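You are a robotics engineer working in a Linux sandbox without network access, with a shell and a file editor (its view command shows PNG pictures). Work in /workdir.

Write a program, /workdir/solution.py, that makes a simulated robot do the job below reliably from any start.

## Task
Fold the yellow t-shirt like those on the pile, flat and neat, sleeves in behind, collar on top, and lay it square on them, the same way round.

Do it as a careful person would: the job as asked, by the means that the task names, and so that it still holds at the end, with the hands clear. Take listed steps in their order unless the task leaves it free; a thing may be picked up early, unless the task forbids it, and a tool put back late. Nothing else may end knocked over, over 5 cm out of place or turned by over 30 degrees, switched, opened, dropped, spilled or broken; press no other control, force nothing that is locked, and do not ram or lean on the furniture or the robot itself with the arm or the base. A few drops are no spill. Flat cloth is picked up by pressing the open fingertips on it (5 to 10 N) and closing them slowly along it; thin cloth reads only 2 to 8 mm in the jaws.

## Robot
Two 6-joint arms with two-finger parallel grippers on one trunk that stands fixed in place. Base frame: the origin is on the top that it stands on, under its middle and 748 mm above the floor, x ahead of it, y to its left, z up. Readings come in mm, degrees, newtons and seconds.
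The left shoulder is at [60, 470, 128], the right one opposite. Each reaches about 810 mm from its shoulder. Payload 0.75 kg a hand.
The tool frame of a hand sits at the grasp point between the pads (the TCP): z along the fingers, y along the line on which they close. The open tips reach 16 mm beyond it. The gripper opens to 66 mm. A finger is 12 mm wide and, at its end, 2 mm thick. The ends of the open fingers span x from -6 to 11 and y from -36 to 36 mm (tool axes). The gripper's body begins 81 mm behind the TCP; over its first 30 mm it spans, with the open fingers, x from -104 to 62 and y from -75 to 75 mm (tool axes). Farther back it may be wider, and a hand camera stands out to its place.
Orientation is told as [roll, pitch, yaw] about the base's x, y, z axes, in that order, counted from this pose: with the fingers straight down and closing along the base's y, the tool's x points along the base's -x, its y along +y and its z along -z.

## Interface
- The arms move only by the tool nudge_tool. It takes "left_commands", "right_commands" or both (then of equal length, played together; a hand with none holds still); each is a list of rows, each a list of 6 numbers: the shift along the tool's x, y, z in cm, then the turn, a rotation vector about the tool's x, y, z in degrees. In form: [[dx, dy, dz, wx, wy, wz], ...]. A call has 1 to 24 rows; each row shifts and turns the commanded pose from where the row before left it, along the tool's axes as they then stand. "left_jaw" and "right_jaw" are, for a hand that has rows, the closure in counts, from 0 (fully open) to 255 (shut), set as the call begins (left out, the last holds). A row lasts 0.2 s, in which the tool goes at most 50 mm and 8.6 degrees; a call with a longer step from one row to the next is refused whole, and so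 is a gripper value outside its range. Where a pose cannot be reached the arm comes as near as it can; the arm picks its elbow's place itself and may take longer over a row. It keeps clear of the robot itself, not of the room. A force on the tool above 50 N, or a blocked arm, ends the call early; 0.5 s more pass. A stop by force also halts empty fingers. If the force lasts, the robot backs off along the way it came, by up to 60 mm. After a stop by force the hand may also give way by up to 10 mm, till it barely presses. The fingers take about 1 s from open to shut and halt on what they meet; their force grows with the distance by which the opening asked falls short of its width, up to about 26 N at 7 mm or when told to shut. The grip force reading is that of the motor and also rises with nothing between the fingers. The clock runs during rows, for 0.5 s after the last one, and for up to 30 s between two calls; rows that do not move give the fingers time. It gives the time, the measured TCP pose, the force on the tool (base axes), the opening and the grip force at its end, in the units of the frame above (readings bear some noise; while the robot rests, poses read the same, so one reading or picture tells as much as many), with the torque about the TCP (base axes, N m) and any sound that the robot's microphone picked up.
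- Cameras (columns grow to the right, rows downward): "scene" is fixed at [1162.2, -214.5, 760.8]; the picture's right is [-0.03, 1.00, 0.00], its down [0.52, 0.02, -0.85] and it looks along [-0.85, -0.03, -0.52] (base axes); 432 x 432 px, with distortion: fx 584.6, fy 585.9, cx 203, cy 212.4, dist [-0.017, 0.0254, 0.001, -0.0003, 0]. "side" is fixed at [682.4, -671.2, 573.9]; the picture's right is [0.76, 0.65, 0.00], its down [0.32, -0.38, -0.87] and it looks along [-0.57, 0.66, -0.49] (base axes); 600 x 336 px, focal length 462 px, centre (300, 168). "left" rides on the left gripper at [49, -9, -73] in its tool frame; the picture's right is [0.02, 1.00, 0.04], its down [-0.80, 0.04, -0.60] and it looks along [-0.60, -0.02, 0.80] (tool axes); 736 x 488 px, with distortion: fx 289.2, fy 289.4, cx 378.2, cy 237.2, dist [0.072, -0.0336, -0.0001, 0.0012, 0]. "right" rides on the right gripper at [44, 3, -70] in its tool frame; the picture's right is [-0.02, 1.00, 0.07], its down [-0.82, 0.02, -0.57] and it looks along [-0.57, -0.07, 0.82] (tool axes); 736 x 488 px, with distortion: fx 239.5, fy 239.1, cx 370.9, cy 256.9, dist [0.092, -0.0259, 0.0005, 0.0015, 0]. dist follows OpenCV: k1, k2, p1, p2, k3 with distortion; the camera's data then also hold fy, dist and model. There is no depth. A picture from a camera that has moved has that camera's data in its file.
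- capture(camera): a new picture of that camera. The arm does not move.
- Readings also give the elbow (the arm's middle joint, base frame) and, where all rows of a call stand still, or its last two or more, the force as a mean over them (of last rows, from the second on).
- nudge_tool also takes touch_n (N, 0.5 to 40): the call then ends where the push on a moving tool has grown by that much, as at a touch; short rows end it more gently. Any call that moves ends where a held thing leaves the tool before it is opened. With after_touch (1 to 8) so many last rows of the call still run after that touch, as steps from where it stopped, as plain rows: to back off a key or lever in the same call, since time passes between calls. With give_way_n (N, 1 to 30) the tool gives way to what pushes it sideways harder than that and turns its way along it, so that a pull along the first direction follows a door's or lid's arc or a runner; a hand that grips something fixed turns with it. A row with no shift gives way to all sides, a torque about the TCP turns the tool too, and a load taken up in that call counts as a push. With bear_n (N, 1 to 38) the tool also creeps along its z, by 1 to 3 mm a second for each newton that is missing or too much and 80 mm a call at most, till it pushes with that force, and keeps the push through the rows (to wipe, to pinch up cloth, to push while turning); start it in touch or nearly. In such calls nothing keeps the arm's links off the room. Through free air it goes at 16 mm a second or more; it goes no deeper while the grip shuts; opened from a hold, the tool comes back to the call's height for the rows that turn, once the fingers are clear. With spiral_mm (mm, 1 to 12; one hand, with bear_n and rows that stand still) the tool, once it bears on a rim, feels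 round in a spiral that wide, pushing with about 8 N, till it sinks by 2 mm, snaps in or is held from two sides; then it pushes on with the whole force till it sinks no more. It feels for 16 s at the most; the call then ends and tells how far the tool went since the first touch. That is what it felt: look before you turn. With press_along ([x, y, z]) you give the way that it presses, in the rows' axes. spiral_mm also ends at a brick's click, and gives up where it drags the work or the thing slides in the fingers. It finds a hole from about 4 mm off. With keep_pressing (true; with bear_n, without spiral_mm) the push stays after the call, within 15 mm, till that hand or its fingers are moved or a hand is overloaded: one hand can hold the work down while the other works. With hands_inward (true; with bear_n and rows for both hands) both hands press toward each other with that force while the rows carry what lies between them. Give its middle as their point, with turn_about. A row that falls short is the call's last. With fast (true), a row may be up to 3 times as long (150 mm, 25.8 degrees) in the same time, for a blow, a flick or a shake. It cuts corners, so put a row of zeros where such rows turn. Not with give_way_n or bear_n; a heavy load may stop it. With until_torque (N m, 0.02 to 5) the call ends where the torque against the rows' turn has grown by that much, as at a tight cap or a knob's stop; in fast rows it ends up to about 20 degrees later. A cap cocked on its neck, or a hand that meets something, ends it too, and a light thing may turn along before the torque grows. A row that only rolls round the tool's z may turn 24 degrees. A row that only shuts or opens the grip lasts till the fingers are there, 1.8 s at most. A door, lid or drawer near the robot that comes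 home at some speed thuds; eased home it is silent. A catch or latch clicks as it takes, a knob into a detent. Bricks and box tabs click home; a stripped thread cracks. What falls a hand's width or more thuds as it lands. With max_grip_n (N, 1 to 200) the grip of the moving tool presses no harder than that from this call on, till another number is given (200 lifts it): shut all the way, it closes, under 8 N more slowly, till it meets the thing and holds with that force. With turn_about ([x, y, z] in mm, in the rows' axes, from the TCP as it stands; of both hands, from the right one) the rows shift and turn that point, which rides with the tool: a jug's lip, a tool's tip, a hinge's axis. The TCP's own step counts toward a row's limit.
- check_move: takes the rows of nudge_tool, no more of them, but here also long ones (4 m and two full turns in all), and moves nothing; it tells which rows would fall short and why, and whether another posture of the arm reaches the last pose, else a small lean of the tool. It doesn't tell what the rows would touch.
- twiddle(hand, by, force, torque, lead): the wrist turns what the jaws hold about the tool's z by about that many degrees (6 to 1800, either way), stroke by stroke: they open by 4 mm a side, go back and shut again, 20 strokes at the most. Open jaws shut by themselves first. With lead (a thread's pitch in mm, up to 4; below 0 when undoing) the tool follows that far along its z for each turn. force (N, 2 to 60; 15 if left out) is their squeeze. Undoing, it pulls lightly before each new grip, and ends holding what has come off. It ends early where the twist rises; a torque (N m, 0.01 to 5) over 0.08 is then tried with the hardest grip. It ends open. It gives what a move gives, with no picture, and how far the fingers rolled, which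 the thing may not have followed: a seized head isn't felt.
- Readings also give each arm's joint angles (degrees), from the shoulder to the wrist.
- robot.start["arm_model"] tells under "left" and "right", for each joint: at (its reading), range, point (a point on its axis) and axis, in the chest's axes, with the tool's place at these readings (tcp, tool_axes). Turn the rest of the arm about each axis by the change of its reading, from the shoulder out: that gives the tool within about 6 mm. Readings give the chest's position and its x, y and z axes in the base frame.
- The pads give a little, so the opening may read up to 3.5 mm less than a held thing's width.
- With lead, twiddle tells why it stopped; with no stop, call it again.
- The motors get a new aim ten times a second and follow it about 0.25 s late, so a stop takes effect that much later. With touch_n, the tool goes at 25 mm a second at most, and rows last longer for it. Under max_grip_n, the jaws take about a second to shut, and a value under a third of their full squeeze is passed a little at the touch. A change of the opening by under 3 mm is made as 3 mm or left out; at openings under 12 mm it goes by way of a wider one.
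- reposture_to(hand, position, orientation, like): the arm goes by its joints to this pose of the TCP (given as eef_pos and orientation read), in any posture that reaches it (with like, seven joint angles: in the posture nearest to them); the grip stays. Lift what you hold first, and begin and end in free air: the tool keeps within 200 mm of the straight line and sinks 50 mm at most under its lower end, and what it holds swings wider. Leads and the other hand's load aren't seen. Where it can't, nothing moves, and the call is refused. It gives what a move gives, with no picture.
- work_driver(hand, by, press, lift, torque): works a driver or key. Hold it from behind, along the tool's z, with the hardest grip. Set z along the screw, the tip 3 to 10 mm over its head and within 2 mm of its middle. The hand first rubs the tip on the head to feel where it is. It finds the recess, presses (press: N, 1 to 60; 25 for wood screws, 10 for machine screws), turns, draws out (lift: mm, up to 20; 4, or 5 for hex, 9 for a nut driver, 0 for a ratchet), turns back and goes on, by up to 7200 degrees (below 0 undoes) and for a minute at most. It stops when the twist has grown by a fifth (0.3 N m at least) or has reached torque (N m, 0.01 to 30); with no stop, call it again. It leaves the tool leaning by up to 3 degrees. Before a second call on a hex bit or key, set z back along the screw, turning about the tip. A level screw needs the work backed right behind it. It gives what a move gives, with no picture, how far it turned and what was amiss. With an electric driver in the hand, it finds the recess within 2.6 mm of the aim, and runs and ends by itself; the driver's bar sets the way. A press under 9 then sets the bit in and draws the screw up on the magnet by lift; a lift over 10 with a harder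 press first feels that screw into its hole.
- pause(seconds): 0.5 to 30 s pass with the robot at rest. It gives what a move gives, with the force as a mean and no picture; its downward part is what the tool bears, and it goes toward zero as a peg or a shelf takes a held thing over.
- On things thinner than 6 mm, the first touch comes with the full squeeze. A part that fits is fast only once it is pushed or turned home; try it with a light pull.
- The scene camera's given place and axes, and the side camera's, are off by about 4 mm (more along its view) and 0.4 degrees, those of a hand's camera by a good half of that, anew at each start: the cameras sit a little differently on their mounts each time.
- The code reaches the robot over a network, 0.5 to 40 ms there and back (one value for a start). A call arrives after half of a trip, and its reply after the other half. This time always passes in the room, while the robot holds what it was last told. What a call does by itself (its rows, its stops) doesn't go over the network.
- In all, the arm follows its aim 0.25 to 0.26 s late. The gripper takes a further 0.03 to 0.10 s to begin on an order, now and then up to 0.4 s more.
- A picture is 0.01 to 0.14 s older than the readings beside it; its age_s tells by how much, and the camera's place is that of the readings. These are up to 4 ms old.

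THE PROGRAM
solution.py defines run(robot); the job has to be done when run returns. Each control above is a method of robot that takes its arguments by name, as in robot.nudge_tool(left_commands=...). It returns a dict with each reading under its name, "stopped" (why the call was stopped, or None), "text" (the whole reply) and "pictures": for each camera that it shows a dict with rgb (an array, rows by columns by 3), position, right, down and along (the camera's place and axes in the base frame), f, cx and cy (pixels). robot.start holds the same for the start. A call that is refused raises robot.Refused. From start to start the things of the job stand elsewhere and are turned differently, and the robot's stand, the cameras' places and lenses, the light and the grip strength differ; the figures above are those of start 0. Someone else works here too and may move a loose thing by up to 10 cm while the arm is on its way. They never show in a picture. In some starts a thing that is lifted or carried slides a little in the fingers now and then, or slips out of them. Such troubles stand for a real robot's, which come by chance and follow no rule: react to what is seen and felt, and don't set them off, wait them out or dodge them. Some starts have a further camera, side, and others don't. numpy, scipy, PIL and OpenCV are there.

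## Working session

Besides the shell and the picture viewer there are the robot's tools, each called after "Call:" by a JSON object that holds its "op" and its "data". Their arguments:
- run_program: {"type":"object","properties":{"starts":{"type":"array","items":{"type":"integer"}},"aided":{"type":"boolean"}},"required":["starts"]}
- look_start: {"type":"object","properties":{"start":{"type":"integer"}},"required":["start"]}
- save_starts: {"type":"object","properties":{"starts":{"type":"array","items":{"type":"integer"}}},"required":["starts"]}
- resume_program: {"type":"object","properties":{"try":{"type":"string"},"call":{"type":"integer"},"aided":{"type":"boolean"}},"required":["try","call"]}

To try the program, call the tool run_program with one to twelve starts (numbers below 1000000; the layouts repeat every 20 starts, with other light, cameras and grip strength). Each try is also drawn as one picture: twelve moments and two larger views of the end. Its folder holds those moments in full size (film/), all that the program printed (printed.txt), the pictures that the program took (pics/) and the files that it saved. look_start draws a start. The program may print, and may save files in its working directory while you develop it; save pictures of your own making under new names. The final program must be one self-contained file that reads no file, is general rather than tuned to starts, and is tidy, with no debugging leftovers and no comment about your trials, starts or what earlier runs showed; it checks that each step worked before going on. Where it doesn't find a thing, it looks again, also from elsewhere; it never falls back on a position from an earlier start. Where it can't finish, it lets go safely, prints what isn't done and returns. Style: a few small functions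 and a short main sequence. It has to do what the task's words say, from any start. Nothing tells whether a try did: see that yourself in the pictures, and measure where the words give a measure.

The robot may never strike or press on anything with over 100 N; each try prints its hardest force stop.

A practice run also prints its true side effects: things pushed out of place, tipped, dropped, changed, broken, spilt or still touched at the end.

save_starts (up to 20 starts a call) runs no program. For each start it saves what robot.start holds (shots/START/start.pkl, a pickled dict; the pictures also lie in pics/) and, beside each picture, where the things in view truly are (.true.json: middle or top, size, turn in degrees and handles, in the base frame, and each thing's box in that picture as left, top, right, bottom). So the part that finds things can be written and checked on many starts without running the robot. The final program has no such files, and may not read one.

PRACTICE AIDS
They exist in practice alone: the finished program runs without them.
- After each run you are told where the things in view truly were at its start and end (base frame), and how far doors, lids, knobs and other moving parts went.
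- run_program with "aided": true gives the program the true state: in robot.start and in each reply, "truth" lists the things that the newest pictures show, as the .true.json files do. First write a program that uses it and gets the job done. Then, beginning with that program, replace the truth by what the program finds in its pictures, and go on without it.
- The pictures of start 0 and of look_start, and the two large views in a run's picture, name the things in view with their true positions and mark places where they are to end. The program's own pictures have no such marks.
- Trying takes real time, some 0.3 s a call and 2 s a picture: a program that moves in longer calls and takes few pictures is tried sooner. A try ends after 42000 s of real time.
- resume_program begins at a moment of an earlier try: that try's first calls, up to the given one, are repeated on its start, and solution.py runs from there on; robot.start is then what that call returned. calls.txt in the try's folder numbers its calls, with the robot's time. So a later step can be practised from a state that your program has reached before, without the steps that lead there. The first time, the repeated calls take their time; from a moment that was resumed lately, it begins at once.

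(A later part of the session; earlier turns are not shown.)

View /workdir/view/b.png

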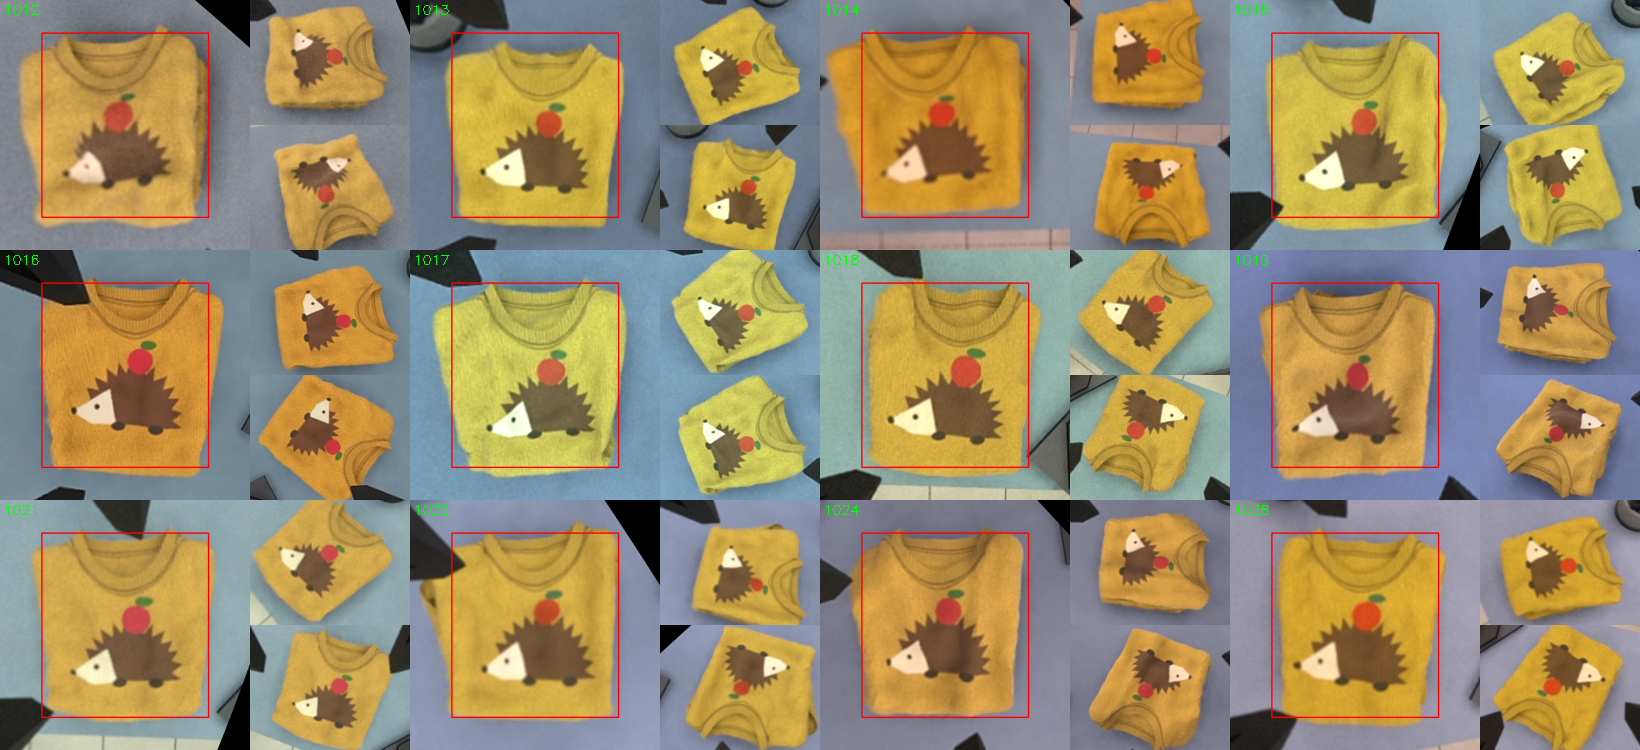

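```bash
cd /workdir && cat src/vision.py src/shapes.py src/dbg.py; ls tools
```

```text
# ---------------------------------------------------------------- seeing

FINGER = np.array([[[13, 30, 19], [-8, 30, 19], [13, 40, 19]], [[22, 30, -75], [-18, 30, -75], [30, 85, -75]]], float)
ERROR_SIZES = np.array([1.0, 0.7, 0.8, 2.2, 1.6, 2.2, 2.5, 2.5, 3.0, 0.25, 0.25, 0.25])
CELL, CORNER, CELLS = 2.0, -150 - 700j, (500, 650)
EYE, GAZE = np.array([47.0, 0.0, -72.0]), np.array([-0.29, 0.0, 0.957])


def balanced(rgb, fingers):
    """The colour planes without the camera's cast, which shows on the dark grey fingers."""
    rgb = cv2.GaussianBlur(rgb.astype(np.float32), (0, 0), 0.8)
    light = rgb[fingers].sum(1)
    grey = rgb[fingers][light <= np.median(light)].mean(0) + 4
    return cv2.split(rgb * grey[1] / grey + 6)


def yellow_and_dark(red, green, blue, visible):
    """Where a picture has the colour of its yellowest large patch, and where it is too dark to tell."""
    yellowness, redness = np.log(green / blue), np.log(red / green)
    sure = (redness > -0.15) & (redness < yellowness - 0.05) & (green > 45) & visible
    sure &= yellowness > np.clip(0.7 * np.percentile(yellowness * sure, 99), 0.25, 0.5)
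    level, tint, bright = np.median([yellowness[sure], redness[sure], green[sure]], 1) if sure.any() else (0.9, 0.2, 100)
    yellow = yellowness - 1.5 * np.maximum(redness - tint, 0) > 0.5 * level
    yellow &= (redness > tint - 0.35) & (green > 0.25 * bright)
    return yellow, (green < 0.3 * bright) & ~yellow


class View:
    """A picture of a hand's camera, sorted into yellow cloth (1), hidden (0) and anything else (-1)."""

    def __init__(self, hand, picture, tip, axes):
        self.hand, self.joints = hand, inverse(hand, tip, axes)[0]
        self.place = axes.T @ (picture["position"] - tip)
        self.facing = axes.T @ np.transpose([picture["right"], picture["down"], picture["along"]])
        self.lens = np.array([[picture["f"], 0, picture["cx"]], [0, picture.get("fy", picture["f"]), picture["cy"]], [0, 0, 1]])
        self.bend = np.array(picture.get("dist", np.zeros(5)), float)
        hidden = self.fingers(picture["rgb"].shape[:2])
        red, green, blue = balanced(picture["rgb"], hidden > 0)
        yellow, dark = yellow_and_dark(red, green, blue, hidden == 0)
        hidden |= cv2.dilate(cv2.erode(dark.astype(np.uint8), np.ones((9, 9))), np.ones((15, 15)))
        self.label = np.pad(np.where(hidden, 0, np.where(yellow, 1, -1))[2:-2, 2:-2], 2).astype(np.float32)
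        self.glow = green - blue

    def fingers(self, shape):
        """The part of the picture that the open fingers may cover."""
        mask = np.zeros(shape, np.uint8)
        for side in (1, -1):
            finger = np.linspace(*FINGER * [1, side, 1], 30).reshape(-1, 3) - TIP
            spots = self.pixels((finger - self.place) @ self.facing, bent=False)
            cv2.fillConvexPoly(mask, cv2.convexHull(spots[np.isfinite(spots[:, 0])].astype(np.int32)), 1)
        return mask

    def pixels(self, points, bent=True):
        """Picture places of points in the camera's frame; NaN where they are out of its sight."""
        x, y = np.moveaxis(points[..., :2] / np.where(points[..., 2:] > 1, points[..., 2:], np.nan), -1, 0)
        if bent:
            k1, k2, p1, p2, k3 = self.bend
            r = x * x + y * y
            gain = np.where((r < 4) & (3 * k1 * r + 5 * k2 * r * r > -0.6), 1 + r * (k1 + r * (k2 + r * k3)), np.nan)
            x, y = x * gain + 2 * p1 * x * y + p2 * (r + 2 * x * x), y * gain + 2 * p2 * x * y + p1 * (r + 2 * y * y)
        return np.stack([x, y], -1) * self.lens.diagonal()[:2] + self.lens[:2, 2]

    def pose(self, errors):
        """Where the camera truly stood, given the errors of the joints and of the camera's mount."""
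        error = errors[self.hand]
        tip, axes = forward(self.hand, self.joints + error[:6])
        mount = Rotation.from_rotvec(error[9:], degrees=True).as_matrix()
        return tip + axes @ (self.place + error[6:9]), axes @ mount @ self.facing

    def labels(self, errors, points):
        eye, axes = self.pose(errors)
        spots = np.nan_to_num(self.pixels((points - eye) @ axes), nan=-9).astype(np.float32)
        return cv2.remap(self.label, spots, None, cv2.INTER_LINEAR)

    def edge_rays(self):
        """Pairs of rays, in the camera's frame, through points on the cloth's edges and a step along them."""
        pairs = [np.zeros((1, 2, 2))]
        blind = cv2.dilate((self.label == 0).astype(np.uint8), np.ones((9, 9)))
        for line in cv2.findContours((self.label > 0).astype(np.uint8), cv2.RETR_EXTERNAL, cv2.CHAIN_APPROX_NONE)[0]:
            if cv2.contourArea(line) > 600:
                line = line[:, 0]
                along = ndimage.gaussian_filter1d(line.astype(float), 3, axis=0, order=1, mode="wrap")
                along /= np.linalg.norm(along, axis=1, keepdims=True) + 1e-9
                across, steps = along[:, ::-1] * [1, -1], np.arange(-3, 3.5, 0.5)
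                slope = np.diff(sample(self.glow.T, line + steps[:, None, None] * across), axis=0) ** 2 + 1e-9
                exact = line + across * ((steps[1:] - 0.25) @ slope / slope.sum(0))[:, None]
                pairs.append(np.stack([exact, exact + along], 1)[blind[line[:, 1], line[:, 0]] == 0][::3])
        pairs = np.concatenate(pairs)
        flat = cv2.undistortPointsIter(pairs.reshape(-1, 1, 2), self.lens, self.bend, None, None, (3, 30, 1e-6))
        flat = flat.reshape(-1, 2, 2)[1:]
        return np.insert(flat[(flat[:, 0] ** 2).sum(1) < 2], 2, 1, axis=2)


def sample(image, points):
    return ndimage.map_coordinates(image, np.moveaxis(points, -1, 0), order=1, mode="nearest")


def calibrate(views, belongs):
    """Joint and camera errors and the cloth's height that make its edges agree in all views, and their misfit."""
    sizes = np.r_[ERROR_SIZES, ERROR_SIZES, 8.0]
    rays, state = [view.edge_rays() for view in views], np.zeros(25)

    def unpack(values):
        return dict(zip(HANDS, np.split((values * sizes)[:24], 2))), values[24] * sizes[24]

    def ground(values):
        errors, height = unpack(values)
        cast = [(eye, pairs @ axes.T) for pairs, (eye, axes) in zip(rays, (view.pose(errors) for view in views))]
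        return [eye[:2] + ray[..., :2] * (height - eye[2]) / np.minimum(ray[..., 2:], -1e-3) for eye, ray in cast]

    rays = [pairs[belongs(spots[:, 0] @ [1, 1j])] for pairs, spots in zip(rays, ground(state))]
    owner = np.repeat(np.arange(len(views)), [len(pairs) for pairs in rays])
    for slack in (30, 20, 12, 8, 5, 3, 2, 1.5, 1, 1, 1):
        spots, ahead = np.moveaxis(np.concatenate(ground(state)), 1, 0)
        normals = (ahead - spots)[:, ::-1] * [1, -1] / np.linalg.norm(ahead - spots, axis=1, keepdims=True)
        moves = np.stack([np.concatenate(ground(state + step))[:, 0] - spots for step in np.eye(25) / 100], -1) * 100
        keys, rows, gaps = np.c_[spots, (10 + 2 * slack) * normals], [], []
        for k in np.unique(owner):
            distance, nearest = cKDTree(keys[owner == k]).query(keys)
            i = np.flatnonzero((owner != k) & (distance < 5 + 2.5 * slack))
            j = np.flatnonzero(owner == k)[nearest[i]]
            rows.append(np.einsum("na,nab->nb", normals[j], moves[i] - moves[j]))
            gaps.append((normals[j] * (spots[i] - spots[j])).sum(1))
        rows, gaps = np.concatenate(rows), np.concatenate(gaps)
        weighted = rows.T * 0.3 / len(views) / (slack ** 2 + gaps ** 2)
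        state -= np.linalg.solve(weighted @ rows + np.eye(25), weighted @ gaps + state)
    return *unpack(state), np.median(abs(gaps))


LEFT_HALF = np.array([0, 151j, 230 + 151j, 218 + 187j, 299 + 238j, 358 + 138j, 384 + 70j, 398 + 50j, 388 + 25j, 385])
SHIRT = np.r_[LEFT_HALF, LEFT_HALF[-2::-1].conj()]
PRINT = np.array([232 + 45j, 245 + 60j, 290 + 10j, 312 - 10j, 280 - 35j, 232 - 52j])
NECK, MIDDLE = 385, 200


def trimmed(left=np.inf, right=np.inf, below=0.0):
    """The shirt's outline with its sides or its lower part folded away."""
    return np.maximum(SHIRT.real, below) + 1j * np.clip(SHIRT.imag, -right, left)


FOLDED = trimmed(84, 84, 207)


def border(outline):
    """Points along an outline and their outward normals."""
    sides = [(a, b, int(abs(b - a) / 8)) for a, b in zip(outline, outline[1:]) if abs(b - a) > 14]
    return (np.concatenate([a + (b - a) * (np.arange(n) + 0.5) / n for a, b, n in sides]),
            np.concatenate([[1j * (b - a) / abs(b - a)] * n for a, b, n in sides]))


def beyond(corners, spots):
    """How far spots lie outside the convex hull of the corners (negative inside)."""
    faces = ConvexHull(xyz(corners)[:, :2]).equations
    return (xyz(spots, 1.0) @ faces.T).max(-1)


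class Plan:
    """Several views merged into a plan of the table at one height: cloth 1, unseen 0, else -1."""

    def __init__(self, views, errors, height):
        spots = CORNER + CELL * (np.arange(CELLS[0])[:, None] + 1j * np.arange(CELLS[1]))
        labels = np.array([view.labels(errors, xyz(spots, height)) for view in views])
        self.cells = np.sign(np.where(labels < 0, 1.6 * labels, labels).sum(0))
        self.dbg = views, errors, height #DBG

    def cloth(self, spots):
        return sample(self.cells, xyz((spots - CORNER) / CELL)[..., :2])

    def edge(self, frame, points, normals, reach):
        """How far along its normal the cloth's edge lies from each point of a frame; NaN where none is seen."""
        steps = np.arange(-reach, reach + 1.0)[:, None]
        values = self.cloth(frame.at(points + steps * normals))
        crossing = (values[1:-2] > 0) & (values[2:-1] <= 0) & (values[3:] < 0)
        nearest = np.argmin(np.where(crossing, abs(steps[1:-2]), np.inf), 0)
        return np.where(crossing.any(0), nearest + 1.5 - reach, np.nan)

    def search(self, outline, avoid=None):
        """The frame in which an outline with the print on its chest matches best, and how well (up to 1)."""
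        coarse = cv2.resize(self.cells, None, fx=0.2, fy=0.2, interpolation=cv2.INTER_AREA)
        spots = CORNER + CELL * (2 + 2j + 5 * (np.arange(len(coarse))[:, None] + 1j * np.arange(coarse.shape[1])))
        if avoid is not None:
            coarse[beyond(avoid, spots) < 0] = -1
        middle, found = (outline.real.min() + NECK) / 2, []
        for angle in range(-180, 180, 8):
            body, mark = (cv2.fillPoly(np.zeros((71, 71), np.float32), [np.int32(
                1.6 * xyz(spin(angle) * (corners - middle))[:, 1::-1] + 560)], 1, shift=4) for corners in (outline, PRINT))
            kernel = 2 * body - cv2.dilate(body, np.ones((7, 7))) - 2.5 * mark
            scores = cv2.filter2D(coarse, -1, kernel / abs(kernel).sum(), borderType=cv2.BORDER_CONSTANT)
            found.append((scores.max(), angle, spots.flat[scores.argmax()] - spin(angle) * middle))
        score, angle, origin = max(found)
        return self.fit(Frame(origin, angle), *border(outline)), score

    def fit(self, frame, points, normals, slacks=(15, 10, 6, 4, 3)):
        """The frame, moved so that these points of it lie on the cloth's edges."""
        slopes = np.c_[normals.real, normals.imag, (1j * (points - points.mean()) / normals).real / 100]
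        for slack in slacks:
            gaps = self.edge(frame, points, normals, 10 + 2 * slack)
            weighted = slopes.T * np.nan_to_num(1 / (1 + (gaps / slack) ** 2))
            x, y, turn = np.linalg.solve(weighted @ slopes + 0.2 * np.eye(3), weighted @ np.nan_to_num(gaps))
            angle = frame.angle + np.degrees(turn / 100)
            frame = Frame(frame.at(points.mean() + x + 1j * y) - spin(angle) * points.mean(), angle)
        return frame

    def fit_near(self, frame, outline, spot):
        """The frame of the cloth round one spot of an outline, which a rumple may have pulled aside."""
        points, normals = border(outline)
        near = abs(points - spot) < 170
        points, normals = points[near], normals[near]
        x, y, turn = combinations(np.arange(-66, 67, 6), np.arange(-66, 67, 6), np.arange(-32, 33, 4))
        origins, angles = frame.at(spot + x + 1j * y - spin(turn) * spot), frame.angle + turn
        inside, outside = (self.cloth(Frame(origins, angles).at((points + step * normals)[:, None])) for step in (-6, 6))
        best = np.argmax(np.average(inside - outside, 0, np.exp(-abs(points - spot) / 200))
                         - np.hypot(x, y) / 250 - abs(turn) / 250)
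        return self.fit(Frame(origins[best], angles[best]), points, normals, (6, 4, 3, 3))


def viewpoint(hand, target, floor, offset, wrist, distance):
    """A reachable pose whose camera looks at the target from about that offset and distance."""
    yaw, tilt, roll, far = combinations(np.arange(0, 360, 15), np.arange(-45, 31, 7.5), np.arange(-37.5, 38, 7.5),
                                        distance - np.arange(0, 121, 40))
    axes = attitude(yaw, tilt, roll)
    eye = target - far[:, None] * (axes @ GAZE)
    tip = eye + axes @ (TIP - EYE)
    cost = (np.linalg.norm((eye - target - xyz(offset))[:, :2], axis=1) + 1.2 * (distance - far)
            + 2 * abs(inverse(hand, tip, axes)[0][:, 5] - wrist)
            + 100 * (strain(hand, tip, axes, floor) + np.maximum(170 - tip[:, 2], 0) + np.maximum(130 - tip[:, 0], 0)))
    return tip[cost.argmin()], axes[cost.argmin()]




import time, pickle
T0=time.time(); NPLAN=[0]
np.set_printoptions(linewidth=250,suppress=True,precision=1,legacy='1.25')
def short(x):
    if isinstance(x,(complex,np.complexfloating)): return f'({x.real:.0f},{x.imag:.0f})'
    if isinstance(x,(float,np.floating)): return f'{x:.2f}' if abs(x)<2 else f'{x:.1f}'
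    if isinstance(x,dict): return '{'+' '.join(f'{k}:{short(v)}' for k,v in x.items())+'}'
    if isinstance(x,(tuple,list)): return '['+' '.join(map(short,x))+']'
    return str(x)
def dbg(*a):
    with open('log.txt','a') as f: print(*map(short,a),file=f)
def log_move(a, poses):
    l=a.readings; out=[f"[{time.time()-T0:.0f}] t{l['clock']}"]
    for h in poses:
        p,R=a.reading(h)
        out+=[h[0],a.aim(h)[0].round().astype(int),'e',(p-a.sent[h][0]).round().astype(int),round(np.degrees(Rotation.from_matrix(R@a.sent[h][1].T).magnitude())),'Fz',str(l[h+'_force'][2]),'w',str(l[h+'_grip_width']),'|']
    dbg(*out,l['stopped'] or '',*[x for x in l['text'].split('\n') if 'short' in x or 'reach' in x or 'sound' in x or 'slid' in x])
def dbg_view(v,p): v.rgb=p['rgb']; return v
def dbg_warp(views,errors,P):
    acc=np.zeros(P.shape); n=np.zeros(P.shape[:2]+(1,))
    for v in views:
        eye,ax=v.pose(errors); uv=np.nan_to_num(v.pixels((P-eye)@ax),nan=-9).astype(np.float32)
        w=((cv2.remap(v.label,uv,None,0)!=0)+1e-4)[...,None]*np.where(n>.5,1e-6,1); acc+=w*cv2.remap(np.ascontiguousarray(v.rgb),uv,None,2); n+=w
    im=(acc/n)[...,::-1]; return np.clip(im*(215/np.percentile(im[...,2],92)),0,255).astype(np.uint8).copy()
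def dbg_plan(name,plan,frame,outline,*info):
    dbg(name,frame,*info); views,errors,h=plan.dbg
    L=np.arange(440,-50,-1.)[:,None]+1j*np.arange(270,-270,-1.); im=dbg_warp(views,errors,xyz(frame.at(L),h))
    cv2.polylines(im,[np.int32(np.c_[270-outline.imag,440-outline.real])],True,(0,0,255)); NPLAN[0]+=1
    cv2.imwrite(f'plan{NPLAN[0]:02d}_{name}.png',im)
def dbg_edges(plan,frame,stage):
    P=np.dot([1,1j],combinations(np.arange(222,340,2),np.arange(-68,69,2))); c=np.average(P,weights=(plan.cloth(frame.at(P))<0)+1e-9); A=np.array([25,190,345])
    dbg('edges',stage,c,*([82+plan.edge(frame,A+82j*s,1j*s,45) for s in (1,-1)][:stage]))
def dbg_snap(bench):
    r=bench.robot.capture(camera='scene')
    if 'side' in bench.robot.start['pictures']: bench.robot.capture(camera='side')
    for t in r.get('truth',[]):
        if t['name'].startswith('yellow'): dbg('   T',{k:t[k] for k in('own_corners','neck','top_z')})
def dbg_truth(bench):
    p=bench.pile
    T=bench.robot.capture(camera='left').get('truth',[]) if 'truth' in bench.robot.start else []
    P=sorted([t for t in T if t['name'].startswith('folded')],key=lambda t:-t['centre'][2]); F=Frame(complex(*P[0]['centre'][:2]),P[0]['yaw']+90) if P else Frame(p.at(303),p.angle)
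    for t in T:
        if t['name'].startswith('yellow'): dbg('END',{k:[F.local(complex(*c[:2])) for c in np.reshape(t[k],(-1,3))] for k in('centre','corners','own_corners','neck')},round(t['top_z']-bench.table-62),t['lies_open'],'pile',F.local(p.at(303)),round(t['centre'][2]-P[0]['centre'][2]-10) if P else 0)
def dbg_end(bench):
    p=bench.pile; z=bench.pile_top+22
    views=bench.look('left',p.at(300),z,[(0,0,380)])
    L=np.arange(440,165,-.5)[:,None]+1j*np.arange(135,-135,-.5); im=dbg_warp(views,bench.arms.errors,xyz(p.at(L),z))
    cv2.polylines(im,[np.int32(2*np.c_[135-FOLDED.imag,440-FOLDED.real])],True,(0,0,255),2); cv2.imwrite('end_top.png',im)
    for k,(h,off) in enumerate((('left',-280j),('right',-80+300j))):
        v=bench.look(h,p.at(300),z,[(off*spin(p.angle),0,340)])[0]; eye,ax=v.pose(bench.arms.errors)
        d=xyz(p.at(300),z-15)-eye; r=np.cross(d,[0,0,1]); r/=np.linalg.norm(r); u=np.cross(d,r); u/=np.linalg.norm(u)
        g=np.arange(-150,150,.6); cv2.imwrite(f'end_side{k}.png',dbg_warp([v],bench.arms.errors,eye+d+g[None,:,None]*r+g[50:-50,None,None]*u))
def dbg_start(bench):
    o=OPTS.get(round(float(np.dot(bench.robot.start['pictures']['scene']['position'],[1,7,31])),1),{})
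    V.update(BASE); V.update(o); dbg('VAR',' '.join(f'{k}{v}' for k,v in o.items() if np.isscalar(v)))
V={}
allplans.py
along.py
cal2.py
calib.py
casts.py
casts2.py
ed.py
edges.py
endtab.py
fake.py
final.py
geo.py
grips.py
hang.py
lib.py
local.py
opts.py
pats.py
pile_err.py
plag.py
prof.py
rep.py
segcmp.py
sheet.py
skew.py
t1.py
t2reg.py
t2z.py
tips.py
wid.py
widths.py
```

```bash
cd /workdir && cat tools/skew.py tools/prof.py tools/sheet.py; ls runs/035_start1014/pics | grep png | tr '\n' ' '; cat runs/035_start1014/pics/$(ls runs/035_start1014/pics | grep json | tail -1)
```

```text
import sys,glob,re,numpy as np
def nums(s): return np.array(list(map(float,re.findall(r'-?\d+\.?\d*',s))))
def hands(l): return [(nums(a),nums(b)) for a,b in re.findall(r'[lr] \[([^\]]*)\] e \[([^\]]*)\]',l)]
rows=[]
for run in sys.argv[1:]:
  for d in glob.glob(f'/workdir/runs/{run}_*'):
    L=open(d+'/log.txt').read().split('\n'); E=[l for l in L if l.startswith('END')]
    if not E: continue
    n=int(d.split('start')[1]); it=[i for i,l in enumerate(L) if l.startswith('   T')][-2]; T=nums(L[it]); c=T[:15].reshape(5,3)
    (l,el),(r,er)=hands(L[it-1]); u=(r-l)/np.linalg.norm(r-l); H=(c-(l+r)/2)@u
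    i0=max(i for i,x in enumerate(L) if x.startswith('close')); ip=min(i for i in range(i0,len(L)) if re.search(r'w \d\.\d',L[i]))
    (pl,epl),(pr,epr)=hands(L[ip]); pu=(pr-pl)*[1,1,0]; pu/=np.linalg.norm(pu); pw=np.cross(pu,[0,0,1])
    e=nums(E[-1]); ed=[x for x in L if x.startswith('edges')][-1]; lean=nums([x for x in L if x.startswith('landing')][-1])[1]
    rows.append((n%20,f"{run}_{n} lean {lean:4.0f} gap {np.linalg.norm(r-l):3.0f} | hang neck {H[4]:4.0f} hem {H[:2].mean():4.0f} dz {er[2]-el[2]:3.0f} du {(er+el)@u/2:3.0f} | pinch dalong {(epr-epl)@pw:3.0f} du {(epr+epl)@pu/2:3.0f} | end neck {e[18]:3.0f},{e[19]:4.0f} hem {(e[11]+e[13])/2:4.0f} {ed[8:]}"))
for k,r in sorted(rows): print(k,r)
import sys,glob,re,cv2,numpy as np
from scipy import ndimage
np.set_printoptions(precision=0,suppress=True,linewidth=200)
def mask(f,c):
    b,g,r=cv2.split(cv2.GaussianBlur(cv2.imread(f).astype(np.float32),(0,0),1)+6); y=np.log(g/b)
    m=ndimage.binary_fill_holes(y>0.45*np.percentile(y,90)); lb,_=ndimage.label(m); return lb==lb[c]
for run in sys.argv[1:]:
    S=[];F=[]
    for d in sorted(glob.glob(f'/workdir/runs/{run}_*')):
        try: m=mask(sorted(glob.glob(d+'/plan*shirt.png'))[-1],(300,270)); e=mask(d+'/end_top.png',(200,200))
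        except: continue
        S.append([[270-np.flatnonzero(m[440-a])[0],np.flatnonzero(m[440-a])[-1]-269] for a in range(20,361,34)])
        F.append([[135-np.flatnonzero(e[2*(440-a)])[0]/2,np.flatnonzero(e[2*(440-a)])[-1]/2-134.5] for a in range(225,366,20)])
    S=np.array(S);F=np.array(F); print(run,len(S))
    for k,n in enumerate('LR'): print(' ',n,'strip',S[...,k].mean(0),'final',F[...,k].mean(0),'sd',F[...,k].std(0))
    print('  width',np.sort(F.max(1).sum(1)))
import sys, cv2, numpy as np
def sheet(files,out,cols,w=None,labels=None):
    ims=[cv2.imread(f) if isinstance(f,str) else f for f in files]
    w=w or ims[0].shape[1]
    ims=[cv2.resize(i,(w,int(i.shape[0]*w/i.shape[1])),interpolation=cv2.INTER_AREA) for i in ims]
    h=max(i.shape[0] for i in ims)
    rows=(len(ims)+cols-1)//cols
    S=np.zeros((rows*h,cols*w,3),np.uint8)
    for k,i in enumerate(ims):
        i=i.copy()
        l=labels[k] if labels else (files[k][-28:] if isinstance(files[k],str) else str(k))
        cv2.putText(i,str(l),(3,14),0,0.45,(0,255,0),1)
        S[k//cols*h:k//cols*h+i.shape[0],k%cols*w:k%cols*w+w]=i
    cv2.imwrite(out,S)
if __name__=='__main__':
    sheet(sys.argv[4:],sys.argv[1],int(sys.argv[2]),int(sys.argv[3]))
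000_left.png 000_right.png 000_scene.png 000_side.png 003_left.png 007_left.png 011_right.png 015_right.png 018_right.png 020_right.png 023_right.png 027_right.png 031_left.png 033_left.png 036_left.png 038_left.png 041_left.png 043_left.png 046_left.png 049_right.png 053_right.png 057_left.png 058_right.png 074_right.png 078_right.png 080_right.png 084_right.png 086_left.png 087_right.png 098_right.png 101_right.png 104_right.png 107_right.png 110_left.png 112_left.png 114_left.png 118_left.png 119_right.png 139_left.png 142_left.png 144_left.png {"position": [221.7, 165.1, 421.2], "right": [0.8253, -0.5175, 0.2262], "down": [-0.5518, -0.8243, 0.1273], "along": [0.1206, -0.2298, -0.9657], "f": 203.1, "cx": 373.8, "cy": 247.6, "fy": 202.6, "dist": [0.1, -0.0202, -0.0012, 0.0009, 0], "model": "radial", "age_s": 0.121}
```

```bash
cd /workdir && ls runs/035_start1014 && head -c 600 runs/035_start1014/calls.txt && python3 tools/skew.py 031 032 033 | cut -c1-170; cat tools/fake.py | head -30
```

```text
calls.txt
film
film.png
pics
printed.txt
solution.py
1 1.1 s pause
2 3.9 s nudge_tool
3 3.9 s capture
4 9.3 s nudge_tool
5 12.3 s nudge_tool
6 12.3 s capture
7 17.7 s nudge_tool
8 19.3 s nudge_tool
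9 19.3 s capture
10 24.8 s nudge_tool
11 27.7 s nudge_tool
12 27.8 s capture
13 31.0 s nudge_tool
14 31.0 s capture
15 33.9 s nudge_tool
16 33.9 s capture
17 38.1 s nudge_tool
18 38.1 s capture
19 43.5 s nudge_tool
20 44.7 s nudge_tool
21 44.7 s capture
22 50.1 s nudge_tool
23 51.7 s nudge_tool
24 51.7 s capture
25 54.5 s nudge_tool
26 54.6 s capture
27 59.1 s nudge_tool
28 59.1 s capture
29 63.8 s nudge_tool
30 63.8 s capture
31 67.0 s nudge_tool
32 1 032_441 lean  -22 gap  83 | hang neck    2 hem    7 dz  -2 du  -1 | pinch dalong  -7 du   4 | end neck  83,   1 hem    5 (259,3) [77.5 76.5 81.5] [77.5 76.5 82.5]
1 033_461 lean  -15 gap 110 | hang neck  -10 hem    2 dz  -2 du  -2 | pinch dalong  -9 du   3 | end neck  84, -10 hem    0 (260,2) [81.5 83.5 92.5] [82.5 84.5 90.5]
2 031_422 lean   45 gap  83 | hang neck  -38 hem   -5 dz  -1 du  -1 | pinch dalong  -7 du   4 | end neck  92, -16 hem    2 (261,-11) [79.5 78.5 76.5] [81.5 74.5 76.5]
3 033_463 lean  -30 gap  91 | hang neck    1 hem    8 dz  -3 du  -1 | pinch dalong  -4 du   4 | end neck  98,   2 hem   12 (262,1) [77.5 79.5 83.5] [78.5 78.5 86.5]
4 032_444 lean   45 gap  83 | hang neck    9 hem  -10 dz  -3 du   1 | pinch dalong  -3 du   4 | end neck  97,  23 hem    1 (259,3) [77.5 75.5 76.5] [77.5 71.5 74.5]
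4 033_464 lean   45 gap  97 | hang neck    8 hem    5 dz  -3 du   1 | pinch dalong  -6 du   5 | end neck  93,  20 hem   10 (262,4) [80.5 78.5 87.5] [79.5 79.5 85.5]
5 031_425 lean  -60 gap  99 | hang neck  -38 hem   -7 dz -12 du  -1 | pinch dalong  -8 du   4 | end neck  79,  -0 hem   20 (262,-3) [79.5 77.5 79.5] [67.5 68.5 74.5]
5 032_445 lean  -60 gap  92 | hang neck  -13 hem    1 dz  -9 du  -2 | pinch dalong  -5 du   3 | end neck  89,  13 hem   20 (265,1) [78.5 75.5 75.5] [74.5 71.5 74.5]
5 033_465 lean  -60 gap 100 | hang neck    1 hem   -9 dz  -2 du  -1 | pinch dalong  -2 du   5 | end neck  82,   8 hem   -3 (263,-3) [78.5 80.5 85.5] [77.5 81.5 83.5]
6 032_446 lean   45 gap  89 | hang neck   -7 hem   14 dz  -1 du  -0 | pinch dalong  -3 du   4 | end neck  92,  -1 hem   14 (262,-5) [83.5 79.5 81.5] [87.5 78.5 85.5]
6 033_466 lean   45 gap  99 | hang neck  -10 hem  -10 dz  -4 du   0 | pinch dalong  -5 du   4 | end neck  87,   5 hem  -12 (264,-7) [79.5 82.5 87.5] [81.5 77.5 88.5]
8 031_428 lean    8 gap  83 | hang neck  -29 hem    2 dz  -4 du  -2 | pinch dalong  -7 du   5 | end neck  78, -21 hem   12 (261,-2) [77.5 72.5 77.5] [73.5 73.5 74.5]
8 033_468 lean   15 gap  86 | hang neck  -23 hem   16 dz  -4 du  -4 | pinch dalong  -8 du   3 | end neck  93, -25 hem   38 (262,-4) [77.5 78.5 83.5] [78.5 78.5 81.5]
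9 031_429 lean   45 gap  83 | hang neck   -9 hem  -13 dz  -3 du   0 | pinch dalong  -8 du   5 | end neck  95,   7 hem   -7 (262,-7) [64.5 71.5 79.5] [76.5 74.5 77.5]
9 032_449 lean   45 gap  83 | hang neck  -10 hem   -2 dz  -4 du   0 | pinch dalong  -7 du   4 | end neck  83,  -2 hem   10 (260,-8) [77.5 76.5 81.5] [77.5 76.5 79.5]
10 031_430 lean   45 gap  83 | hang neck  -35 hem    0 dz -15 du  -0 | pinch dalong  -7 du   2 | end neck 100, -15 hem   16 (259,-5) [78.5 76.5 80.5] [70.5 74.5 75.5]
10 032_450 lean   45 gap  83 | hang neck  -27 hem   -7 dz -10 du  -0 | pinch dalong  -4 du   4 | end neck 107, -12 hem   -2 (263,-4) [79.5 74.5 78.5] [63.5 66.5 75.5]
11 031_431 lean   30 gap  89 | hang neck    2 hem   -8 dz -11 du  -1 | pinch dalong  -7 du   4 | end neck  80,  11 hem    7 (258,6) [78.5 79.5 82.5] [79.5 77.5 83.5]
12 031_432 lean  -45 gap  86 | hang neck  -22 hem   -8 dz   0 du  -2 | pinch dalong  -9 du   3 | end neck  85,  13 hem   -5 (264,1) [79.5 78.5 78.5] [80.5 77.5 81.5]
12 032_452 lean  -45 gap  83 | hang neck   -5 hem  -15 dz  -7 du  -1 | pinch dalong  -4 du   5 | end neck  85,  21 hem    3 (263,8) [81.5 75.5 69.5] [61.5 65.5 76.5]
12 033_472 lean  -38 gap  99 | hang neck  -23 hem   -6 dz  -1 du  -4 | pinch dalong  -5 du   3 | end neck  99,  -3 hem    6 (265,-1) [79.5 81.5 88.5] [78.5 81.5 84.5]
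13 031_433 lean   45 gap  84 | hang neck   -7 hem  -12 dz  -4 du  -1 | pinch dalong  -4 du   4 | end neck  86,  -9 hem  -19 (260,0) [81.5 77.5 81.5] [80.5 74.5 83.5]
13 033_473 lean   45 gap  95 | hang neck    9 hem  -11 dz  -5 du  -2 | pinch dalong  -2 du   2 | end neck  87,   5 hem  -11 (262,-0) [80.5 81.5 84.5] [83.5 80.5 82.5]
14 033_474 lean    8 gap  89 | hang neck    1 hem   -7 dz  -6 du  -2 | pinch dalong  -4 du   4 | end neck 105,  12 hem   -1 (261,4) [76.5 77.5 83.5] [71.5 77.5 84.5]
15 031_435 lean  -15 gap  89 | hang neck  -27 hem   -4 dz  -7 du  -2 | pinch dalong -11 du   5 | end neck  85, -18 hem    2 (263,-5) [74.5 79.5 83.5] [76.5 77.5 81.5]
15 032_455 lean  -15 gap  83 | hang neck  -32 hem   -2 dz  -4 du  -2 | pinch dalong  -6 du   5 | end neck  89, -14 hem    8 (265,-6) [76.5 78.5 79.5] [78.5 74.5 77.5]
16 031_436 lean   -8 gap  84 | hang neck    6 hem   -2 dz   1 du  -1 | pinch dalong  -5 du   5 | end neck  93,  -5 hem   -4 (261,0) [79.5 77.5 80.5] [80.5 78.5 80.5]
16 032_456 lean   -8 gap  83 | hang neck   -6 hem    4 dz  -3 du  -1 | pinch dalong  -8 du   4 | end neck  93,  -5 hem    4 (263,4) [79.5 65.5 68.5] [69.5 71.5 76.5]
16 032_476 lean   -8 gap  86 | hang neck    5 hem  -14 dz  -1 du  -2 | pinch dalong  -3 du   4 | end neck  88,   6 hem  -16 (264,0) [82.5 77.5 79.5] [80.5 79.5 79.5]
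17 031_437 lean    8 gap  83 | hang neck   -0 hem   -8 dz  -1 du  -0 | pinch dalong  -1 du   4 | end neck  95,  15 hem   -2 (264,2) [79.5 78.5 78.5] [78.5 70.5 75.5]
17 032_437 lean    8 gap  83 | hang neck   15 hem    3 dz   0 du   0 | pinch dalong  -5 du   5 | end neck  96,   5 hem   -6 (265,-1) [77.5 77.5 76.5] [75.5 71.5 74.5]
17 032_457 lean    8 gap  83 | hang neck   -1 hem   -7 dz  -3 du  -1 | pinch dalong  -5 du   5 | end neck  94,  -2 hem   -8 (260,-1) [79.5 76.5 78.5] [74.5 77.5 77.5]
17 033_477 lean   15 gap 102 | hang neck   20 hem    9 dz   4 du   1 | pinch dalong  -4 du   4 | end neck  93,   5 hem    2 (258,2) [86.5 84.5 91.5] [83.5 83.5 83.5]
18 033_478 lean  -22 gap  97 | hang neck  -29 hem    3 dz  -2 du  -1 | pinch dalong -11 du   4 | end neck  99, -24 hem   10 (260,-4) [79.5 81.5 85.5] [80.5 80.5 89.5]
19 031_419 lean  -45 gap 102 | hang neck  -20 hem   -4 dz  -8 du  -1 | pinch dalong  -8 du   3 | end neck  86,   0 hem   -4 (259,1) [75.5 76.5 80.5] [72.5 73.5 79.5]
19 033_479 lean  -45 gap 103 | hang neck  -15 hem   -5 dz  -9 du  -1 | pinch dalong  -6 du   3 | end neck  89,  -2 hem   -6 (260,1) [77.5 77.5 84.5] [77.5 76.5 85.5]
"""kinematic dry run with drawn pictures; the cloth follows the hands ideally"""
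import sys,os,pickle,json,numpy as np,cv2,time
sys.path.insert(0,'/workdir'); import solution as S
from scipy.spatial.transform import Rotation
D=np.diag([-1.,1,-1])
import glob
def truth(n):
    T={}
    for f in glob.glob(f'/workdir/shots/{n%20}/pics/*.true.json'):
        for t in json.load(open(f))['things']:
            if t['name'] not in T or t['centre'][2]>T[t['name']]['centre'][2]: T[t['name']]=t
    return T['yellow t-shirt'],T['folded yellow t-shirt']
class Fake:
    class Refused(Exception): pass
    def __init__(s,n):
        s.start=pickle.load(open(f'/workdir/shots/{n}/start.pkl','rb')); s.r=dict(s.start); s.r['text']=''
        T,P=truth(n); c=lambda v:complex(*v[:2]); oc=[c(v) for v in T['own_corners']]; N=c(T['neck'])
        a0,b0,a1,b1=(oc[1],N,-151j,385) if n%20==10 else (oc[0],N,151j,385) if n%20==13 else (oc[0],oc[1],151j,-151j)
        ang=np.angle((b0-a0)/(b1-a1),deg=True); s.f=S.Frame(a0-S.spin(ang)*a1,ang); s.z=P['centre'][2]-49
        s.p=S.Frame(c(P['centre'])-303*S.spin(P['yaw']+90),P['yaw']+90); s.lim=[999,999,0]; s.cut={7:(280+145j,90),8:(250+115j,68),18:(250+118j,68),10:(80+70j,135)}.get(n%20); s.held=None; s.sz=s.z
        s.mount={}
        for h in S.HANDS:
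            p,R=s.pose(h); k=s.start['pictures'][h]; s.mount[h]=R.T@(k['position']-p),R.T@np.array([k['right'],k['down'],k['along']]).T
    def pose(s,h): return np.array(s.r[h+'_eef_pos']),Rotation.from_euler('xyz',s.r[h+'_orientation'],degrees=True).as_matrix()@D
    def tip(s,h): p,R=s.pose(h); return p+R@S.TIP
    def shape(s):
        o=S.trimmed(*s.lim)
        if s.cut:
            o=np.concatenate([np.linspace(a,b,8) for a,b in zip(o,o[1:])]); F=S.Frame(*s.cut); l=F.local(o); o=o[l.real<=0]; o=np.r_[o,o[:1]]
        return o
```

```bash
cd /workdir && d=$(ls -d runs/033_* | head -1) && tail -42 $d/log.txt | cut -c1-260
```

```text
[681] t203.7 l [173 279 339] e [ 0  6 -2] 0 Fz -1.7 w 66.0 | r [ 330 -520  280] e [ 2 -1 -4] 1 Fz 2.5 w 66.0 | 
[684] t207.7 l [169 191 269] e [-2  5  4] 1 Fz -2.9 w 66.0 | r [ 330 -520  280] e [ 2 -1 -4] 1 Fz 2.3 w 66.0 | 
[688] t210.6 l [162 193 309] e [-1  2 -2] 0 Fz -1.8 w 66.0 | r [ 330 -520  280] e [ 2 -1 -4] 1 Fz 1.7 w 66.0 | 
pile [(387,404) -137.3] (164,199) 0.79 50.6 80.6 208.5
strip 5.5 5.5 -4.5 0.23
landing 37.5 -15.0 (30,0) 0
left leans [[0 37 0] [0 52 -15] [0 52 -30] [0 52 -22] [0 52 0] [0 52 0] [0 52 7] [0 52 7] [0 52 7] [7 52 22]] strain 0.00
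right leans [[0 37 0] [0 52 0] [0 52 -7] [0 52 -15] [0 52 -15] [0 52 -15] [0 52 -15] [0 52 -15] [0 52 -15] [0 52 -22]] strain 0.00
[695] t217.6 l [246 -93 162] e [-1  5  8] 0 Fz -2.6 w 66.0 | r [ 376 -214  183] e [ 0 -2  0] 0 Fz -0.8 w 66.0 | 
[696] t219.6 l [ 252 -132   46] e [-1 -1 12] 1 Fz 1.9 w 66.0 | r [ 351 -160   46] e [2 2 3] 1 Fz 1.6 w 66.0 | 
close look 0.02 {left:[(252,-132) -15.8 37.5] right:[(351,-160) -195.8 37.5]}
[699] t222.1 l [ 252 -132   46] e [-1 -1 12] 1 Fz 2.3 w 66.0 | r [ 351 -160   46] e [2 2 2] 1 Fz 1.2 w 66.0 | 
[715] t224.6 l [ 252 -132  -13] e [-1 -3 14] 1 Fz 3.9 w 63.2 | r [ 351 -160   -9] e [3 2 9] 1 Fz 16.3 w 63.7 | 
[722] t225.4 l [ 252 -132  -20] e [-1 -4 20] 2 Fz 7.9 w 63.2 | r [ 351 -160   -6] e [3 2 6] 1 Fz 12.7 w 63.5 | 
[730] t226.1 l [ 252 -132  -24] e [ 0 -4 24] 2 Fz 8.6 w 63.2 | r [ 351 -160   -6] e [3 2 6] 1 Fz 12.5 w 63.5 | 
[738] t226.9 l [ 252 -132  -28] e [ 0 -6 27] 2 Fz 12.7 w 63.2 | r [ 351 -160   -5] e [3 2 6] 1 Fz 8.9 w 63.2 | 
[747] t227.6 l [ 252 -132  -27] e [ 0 -6 26] 2 Fz 12.4 w 63.2 | r [ 351 -160   -7] e [3 2 8] 1 Fz 10.5 w 63.2 | 
[809] t231.3 l [ 252 -132  -27] e [ 3 -6 26] 3 Fz 9.8 w 6.7 | r [ 351 -160   -7] e [3 3 8] 1 Fz 12.0 w 7.1 | 
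[895] t236.7 l [224 -32 270] e [ 1  1 -3] 1 Fz 0.5 w 6.2 | r [324 -78 270] e [  1   2 -11] 1 Fz 2.1 w 6.9 | 
[942] t240.1 l [ 56 170 246] e [-1  3  3] 1 Fz 0.1 w 6.2 | r [135  94 246] e [-3  0  1] 1 Fz 1.4 w 6.9 | 
   T {own_corners:[[127.0 98.0 80.0] [81.0 178.0 73.0] [101.0 137.0 119.0] [112.0 155.0 126.0]] neck:[87.0 137.0 83.0] top_z:264.0}
[995] t243.5 l [174 279  82] e [ 0 -1  6] 2 Fz 2.1 w 6.2 | r [253 202  82] e [-2  1 -4] 1 Fz 0.9 w 6.9 | 
   T {own_corners:[[147.0 107.0 66.0] [90.0 184.0 59.0] [134.0 165.0 70.0] [128.0 183.0 58.0]] neck:[105.0 145.0 59.0] top_z:103.0}
[1017] t245.0 l [174 279  85] e [2 1 2] 1 Fz -2.2 w 38.2 | r [253 202 108] e [  0   0 -13] 1 Fz -1.9 w 37.7 | 
[1035] t246.8 l [131 295 156] e [3 3 0] 2 Fz -1.7 w 38.2 | r [275 162 179] e [  1   1 -24] 2 Fz -2.2 w 37.7 | 
[1038] t252.2 l [144 213 255] e [-3  4  3] 1 Fz -1.7 w 66.0 | r [ 398 -443  274] e [ 5  0 -5] 1 Fz 1.2 w 65.8 | 
[1039] t253.8 l [169 192 274] e [-4  3  3] 1 Fz -3.0 w 66.0 | r [ 330 -520  280] e [ 3  1 -5] 1 Fz 2.4 w 65.8 | 
END {centre:[(-7,-0)] corners:[(67,-107) (83,88) (-86,87) (-89,-73)] own_corners:[(78,49) (67,-44) (48,-1) (40,-18)] neck:[(82,-6)]} 41 0.28 pile (2,-5) 15
[1042] t256.9 l [127 192 111] e [0 0 8] 1 Fz 1.1 w 66.0 | r [ 330 -520  280] e [ 2  1 -5] 1 Fz 0.6 w 65.8 | 
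[1073] t262.2 l [159 189 111] e [-1 -2  3] 1 Fz 0.2 w 66.0 | 
[1098] t267.6 l [194 200 111] e [-2  3 -3] 0 Fz -2.9 w 66.0 | 
[1122] t272.9 l [233 235  87] e [-3  3 -3] 0 Fz -2.3 w 66.0 | 
[1126] t273.8 l [233 235 111] e [-3  3 -2] 0 Fz -2.1 w 66.0 | 
[1128] t278.6 l [173 279 344] e [-2  5 -2] 1 Fz -2.0 w 66.0 | r [ 330 -520  280] e [ 2  1 -5] 1 Fz 1.8 w 65.8 | 
[1131] t282.7 l [169 192 274] e [-3  6  4] 1 Fz -2.1 w 66.0 | r [ 330 -520  280] e [ 2  1 -5] 1 Fz 0.8 w 65.8 | 
[1134] t285.5 l [162 194 314] e [-3  2 -3] 1 Fz -1.8 w 66.0 | r [ 330 -520  280] e [ 2  1 -5] 1 Fz 0.3 w 65.8 | 
print (1,-3) 23.0 21.5
END {centre:[(-8,-2)] corners:[(65,-109) (79,92) (-88,86) (-98,-76)] own_corners:[(79,49) (69,-48) (50,-3) (39,-18)] neck:[(84,-10)]} 32 0.29 pile (2,-5) 13
[1137] t288.7 l [160 223 315] e [-3  2  3] 1 Fz 2.3 w 66.0 | r [ 330 -520  280] e [ 2  1 -5] 1 Fz 1.1 w 65.8 | 
[1139] t291.6 l [148 303 293] e [-1  3  3] 1 Fz 2.1 w 66.0 | r [ 330 -520  280] e [ 2  1 -5] 1 Fz 0.2 w 65.8 | 
[1143] t296.3 l [330 430 280] e [-3  2 -1] 2 Fz -1.8 w 66.0 | r [275  35 214] e [ 0  0 -2] 1 Fz -0.3 w 65.8 | 
[1146] t301.0 l [330 430 280] e [-3  3 -1] 2 Fz -2.7 w 66.0 | r [ 330 -520  280] e [ 4 -1 -4] 1 Fz 1.0 w 65.8 | 
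```

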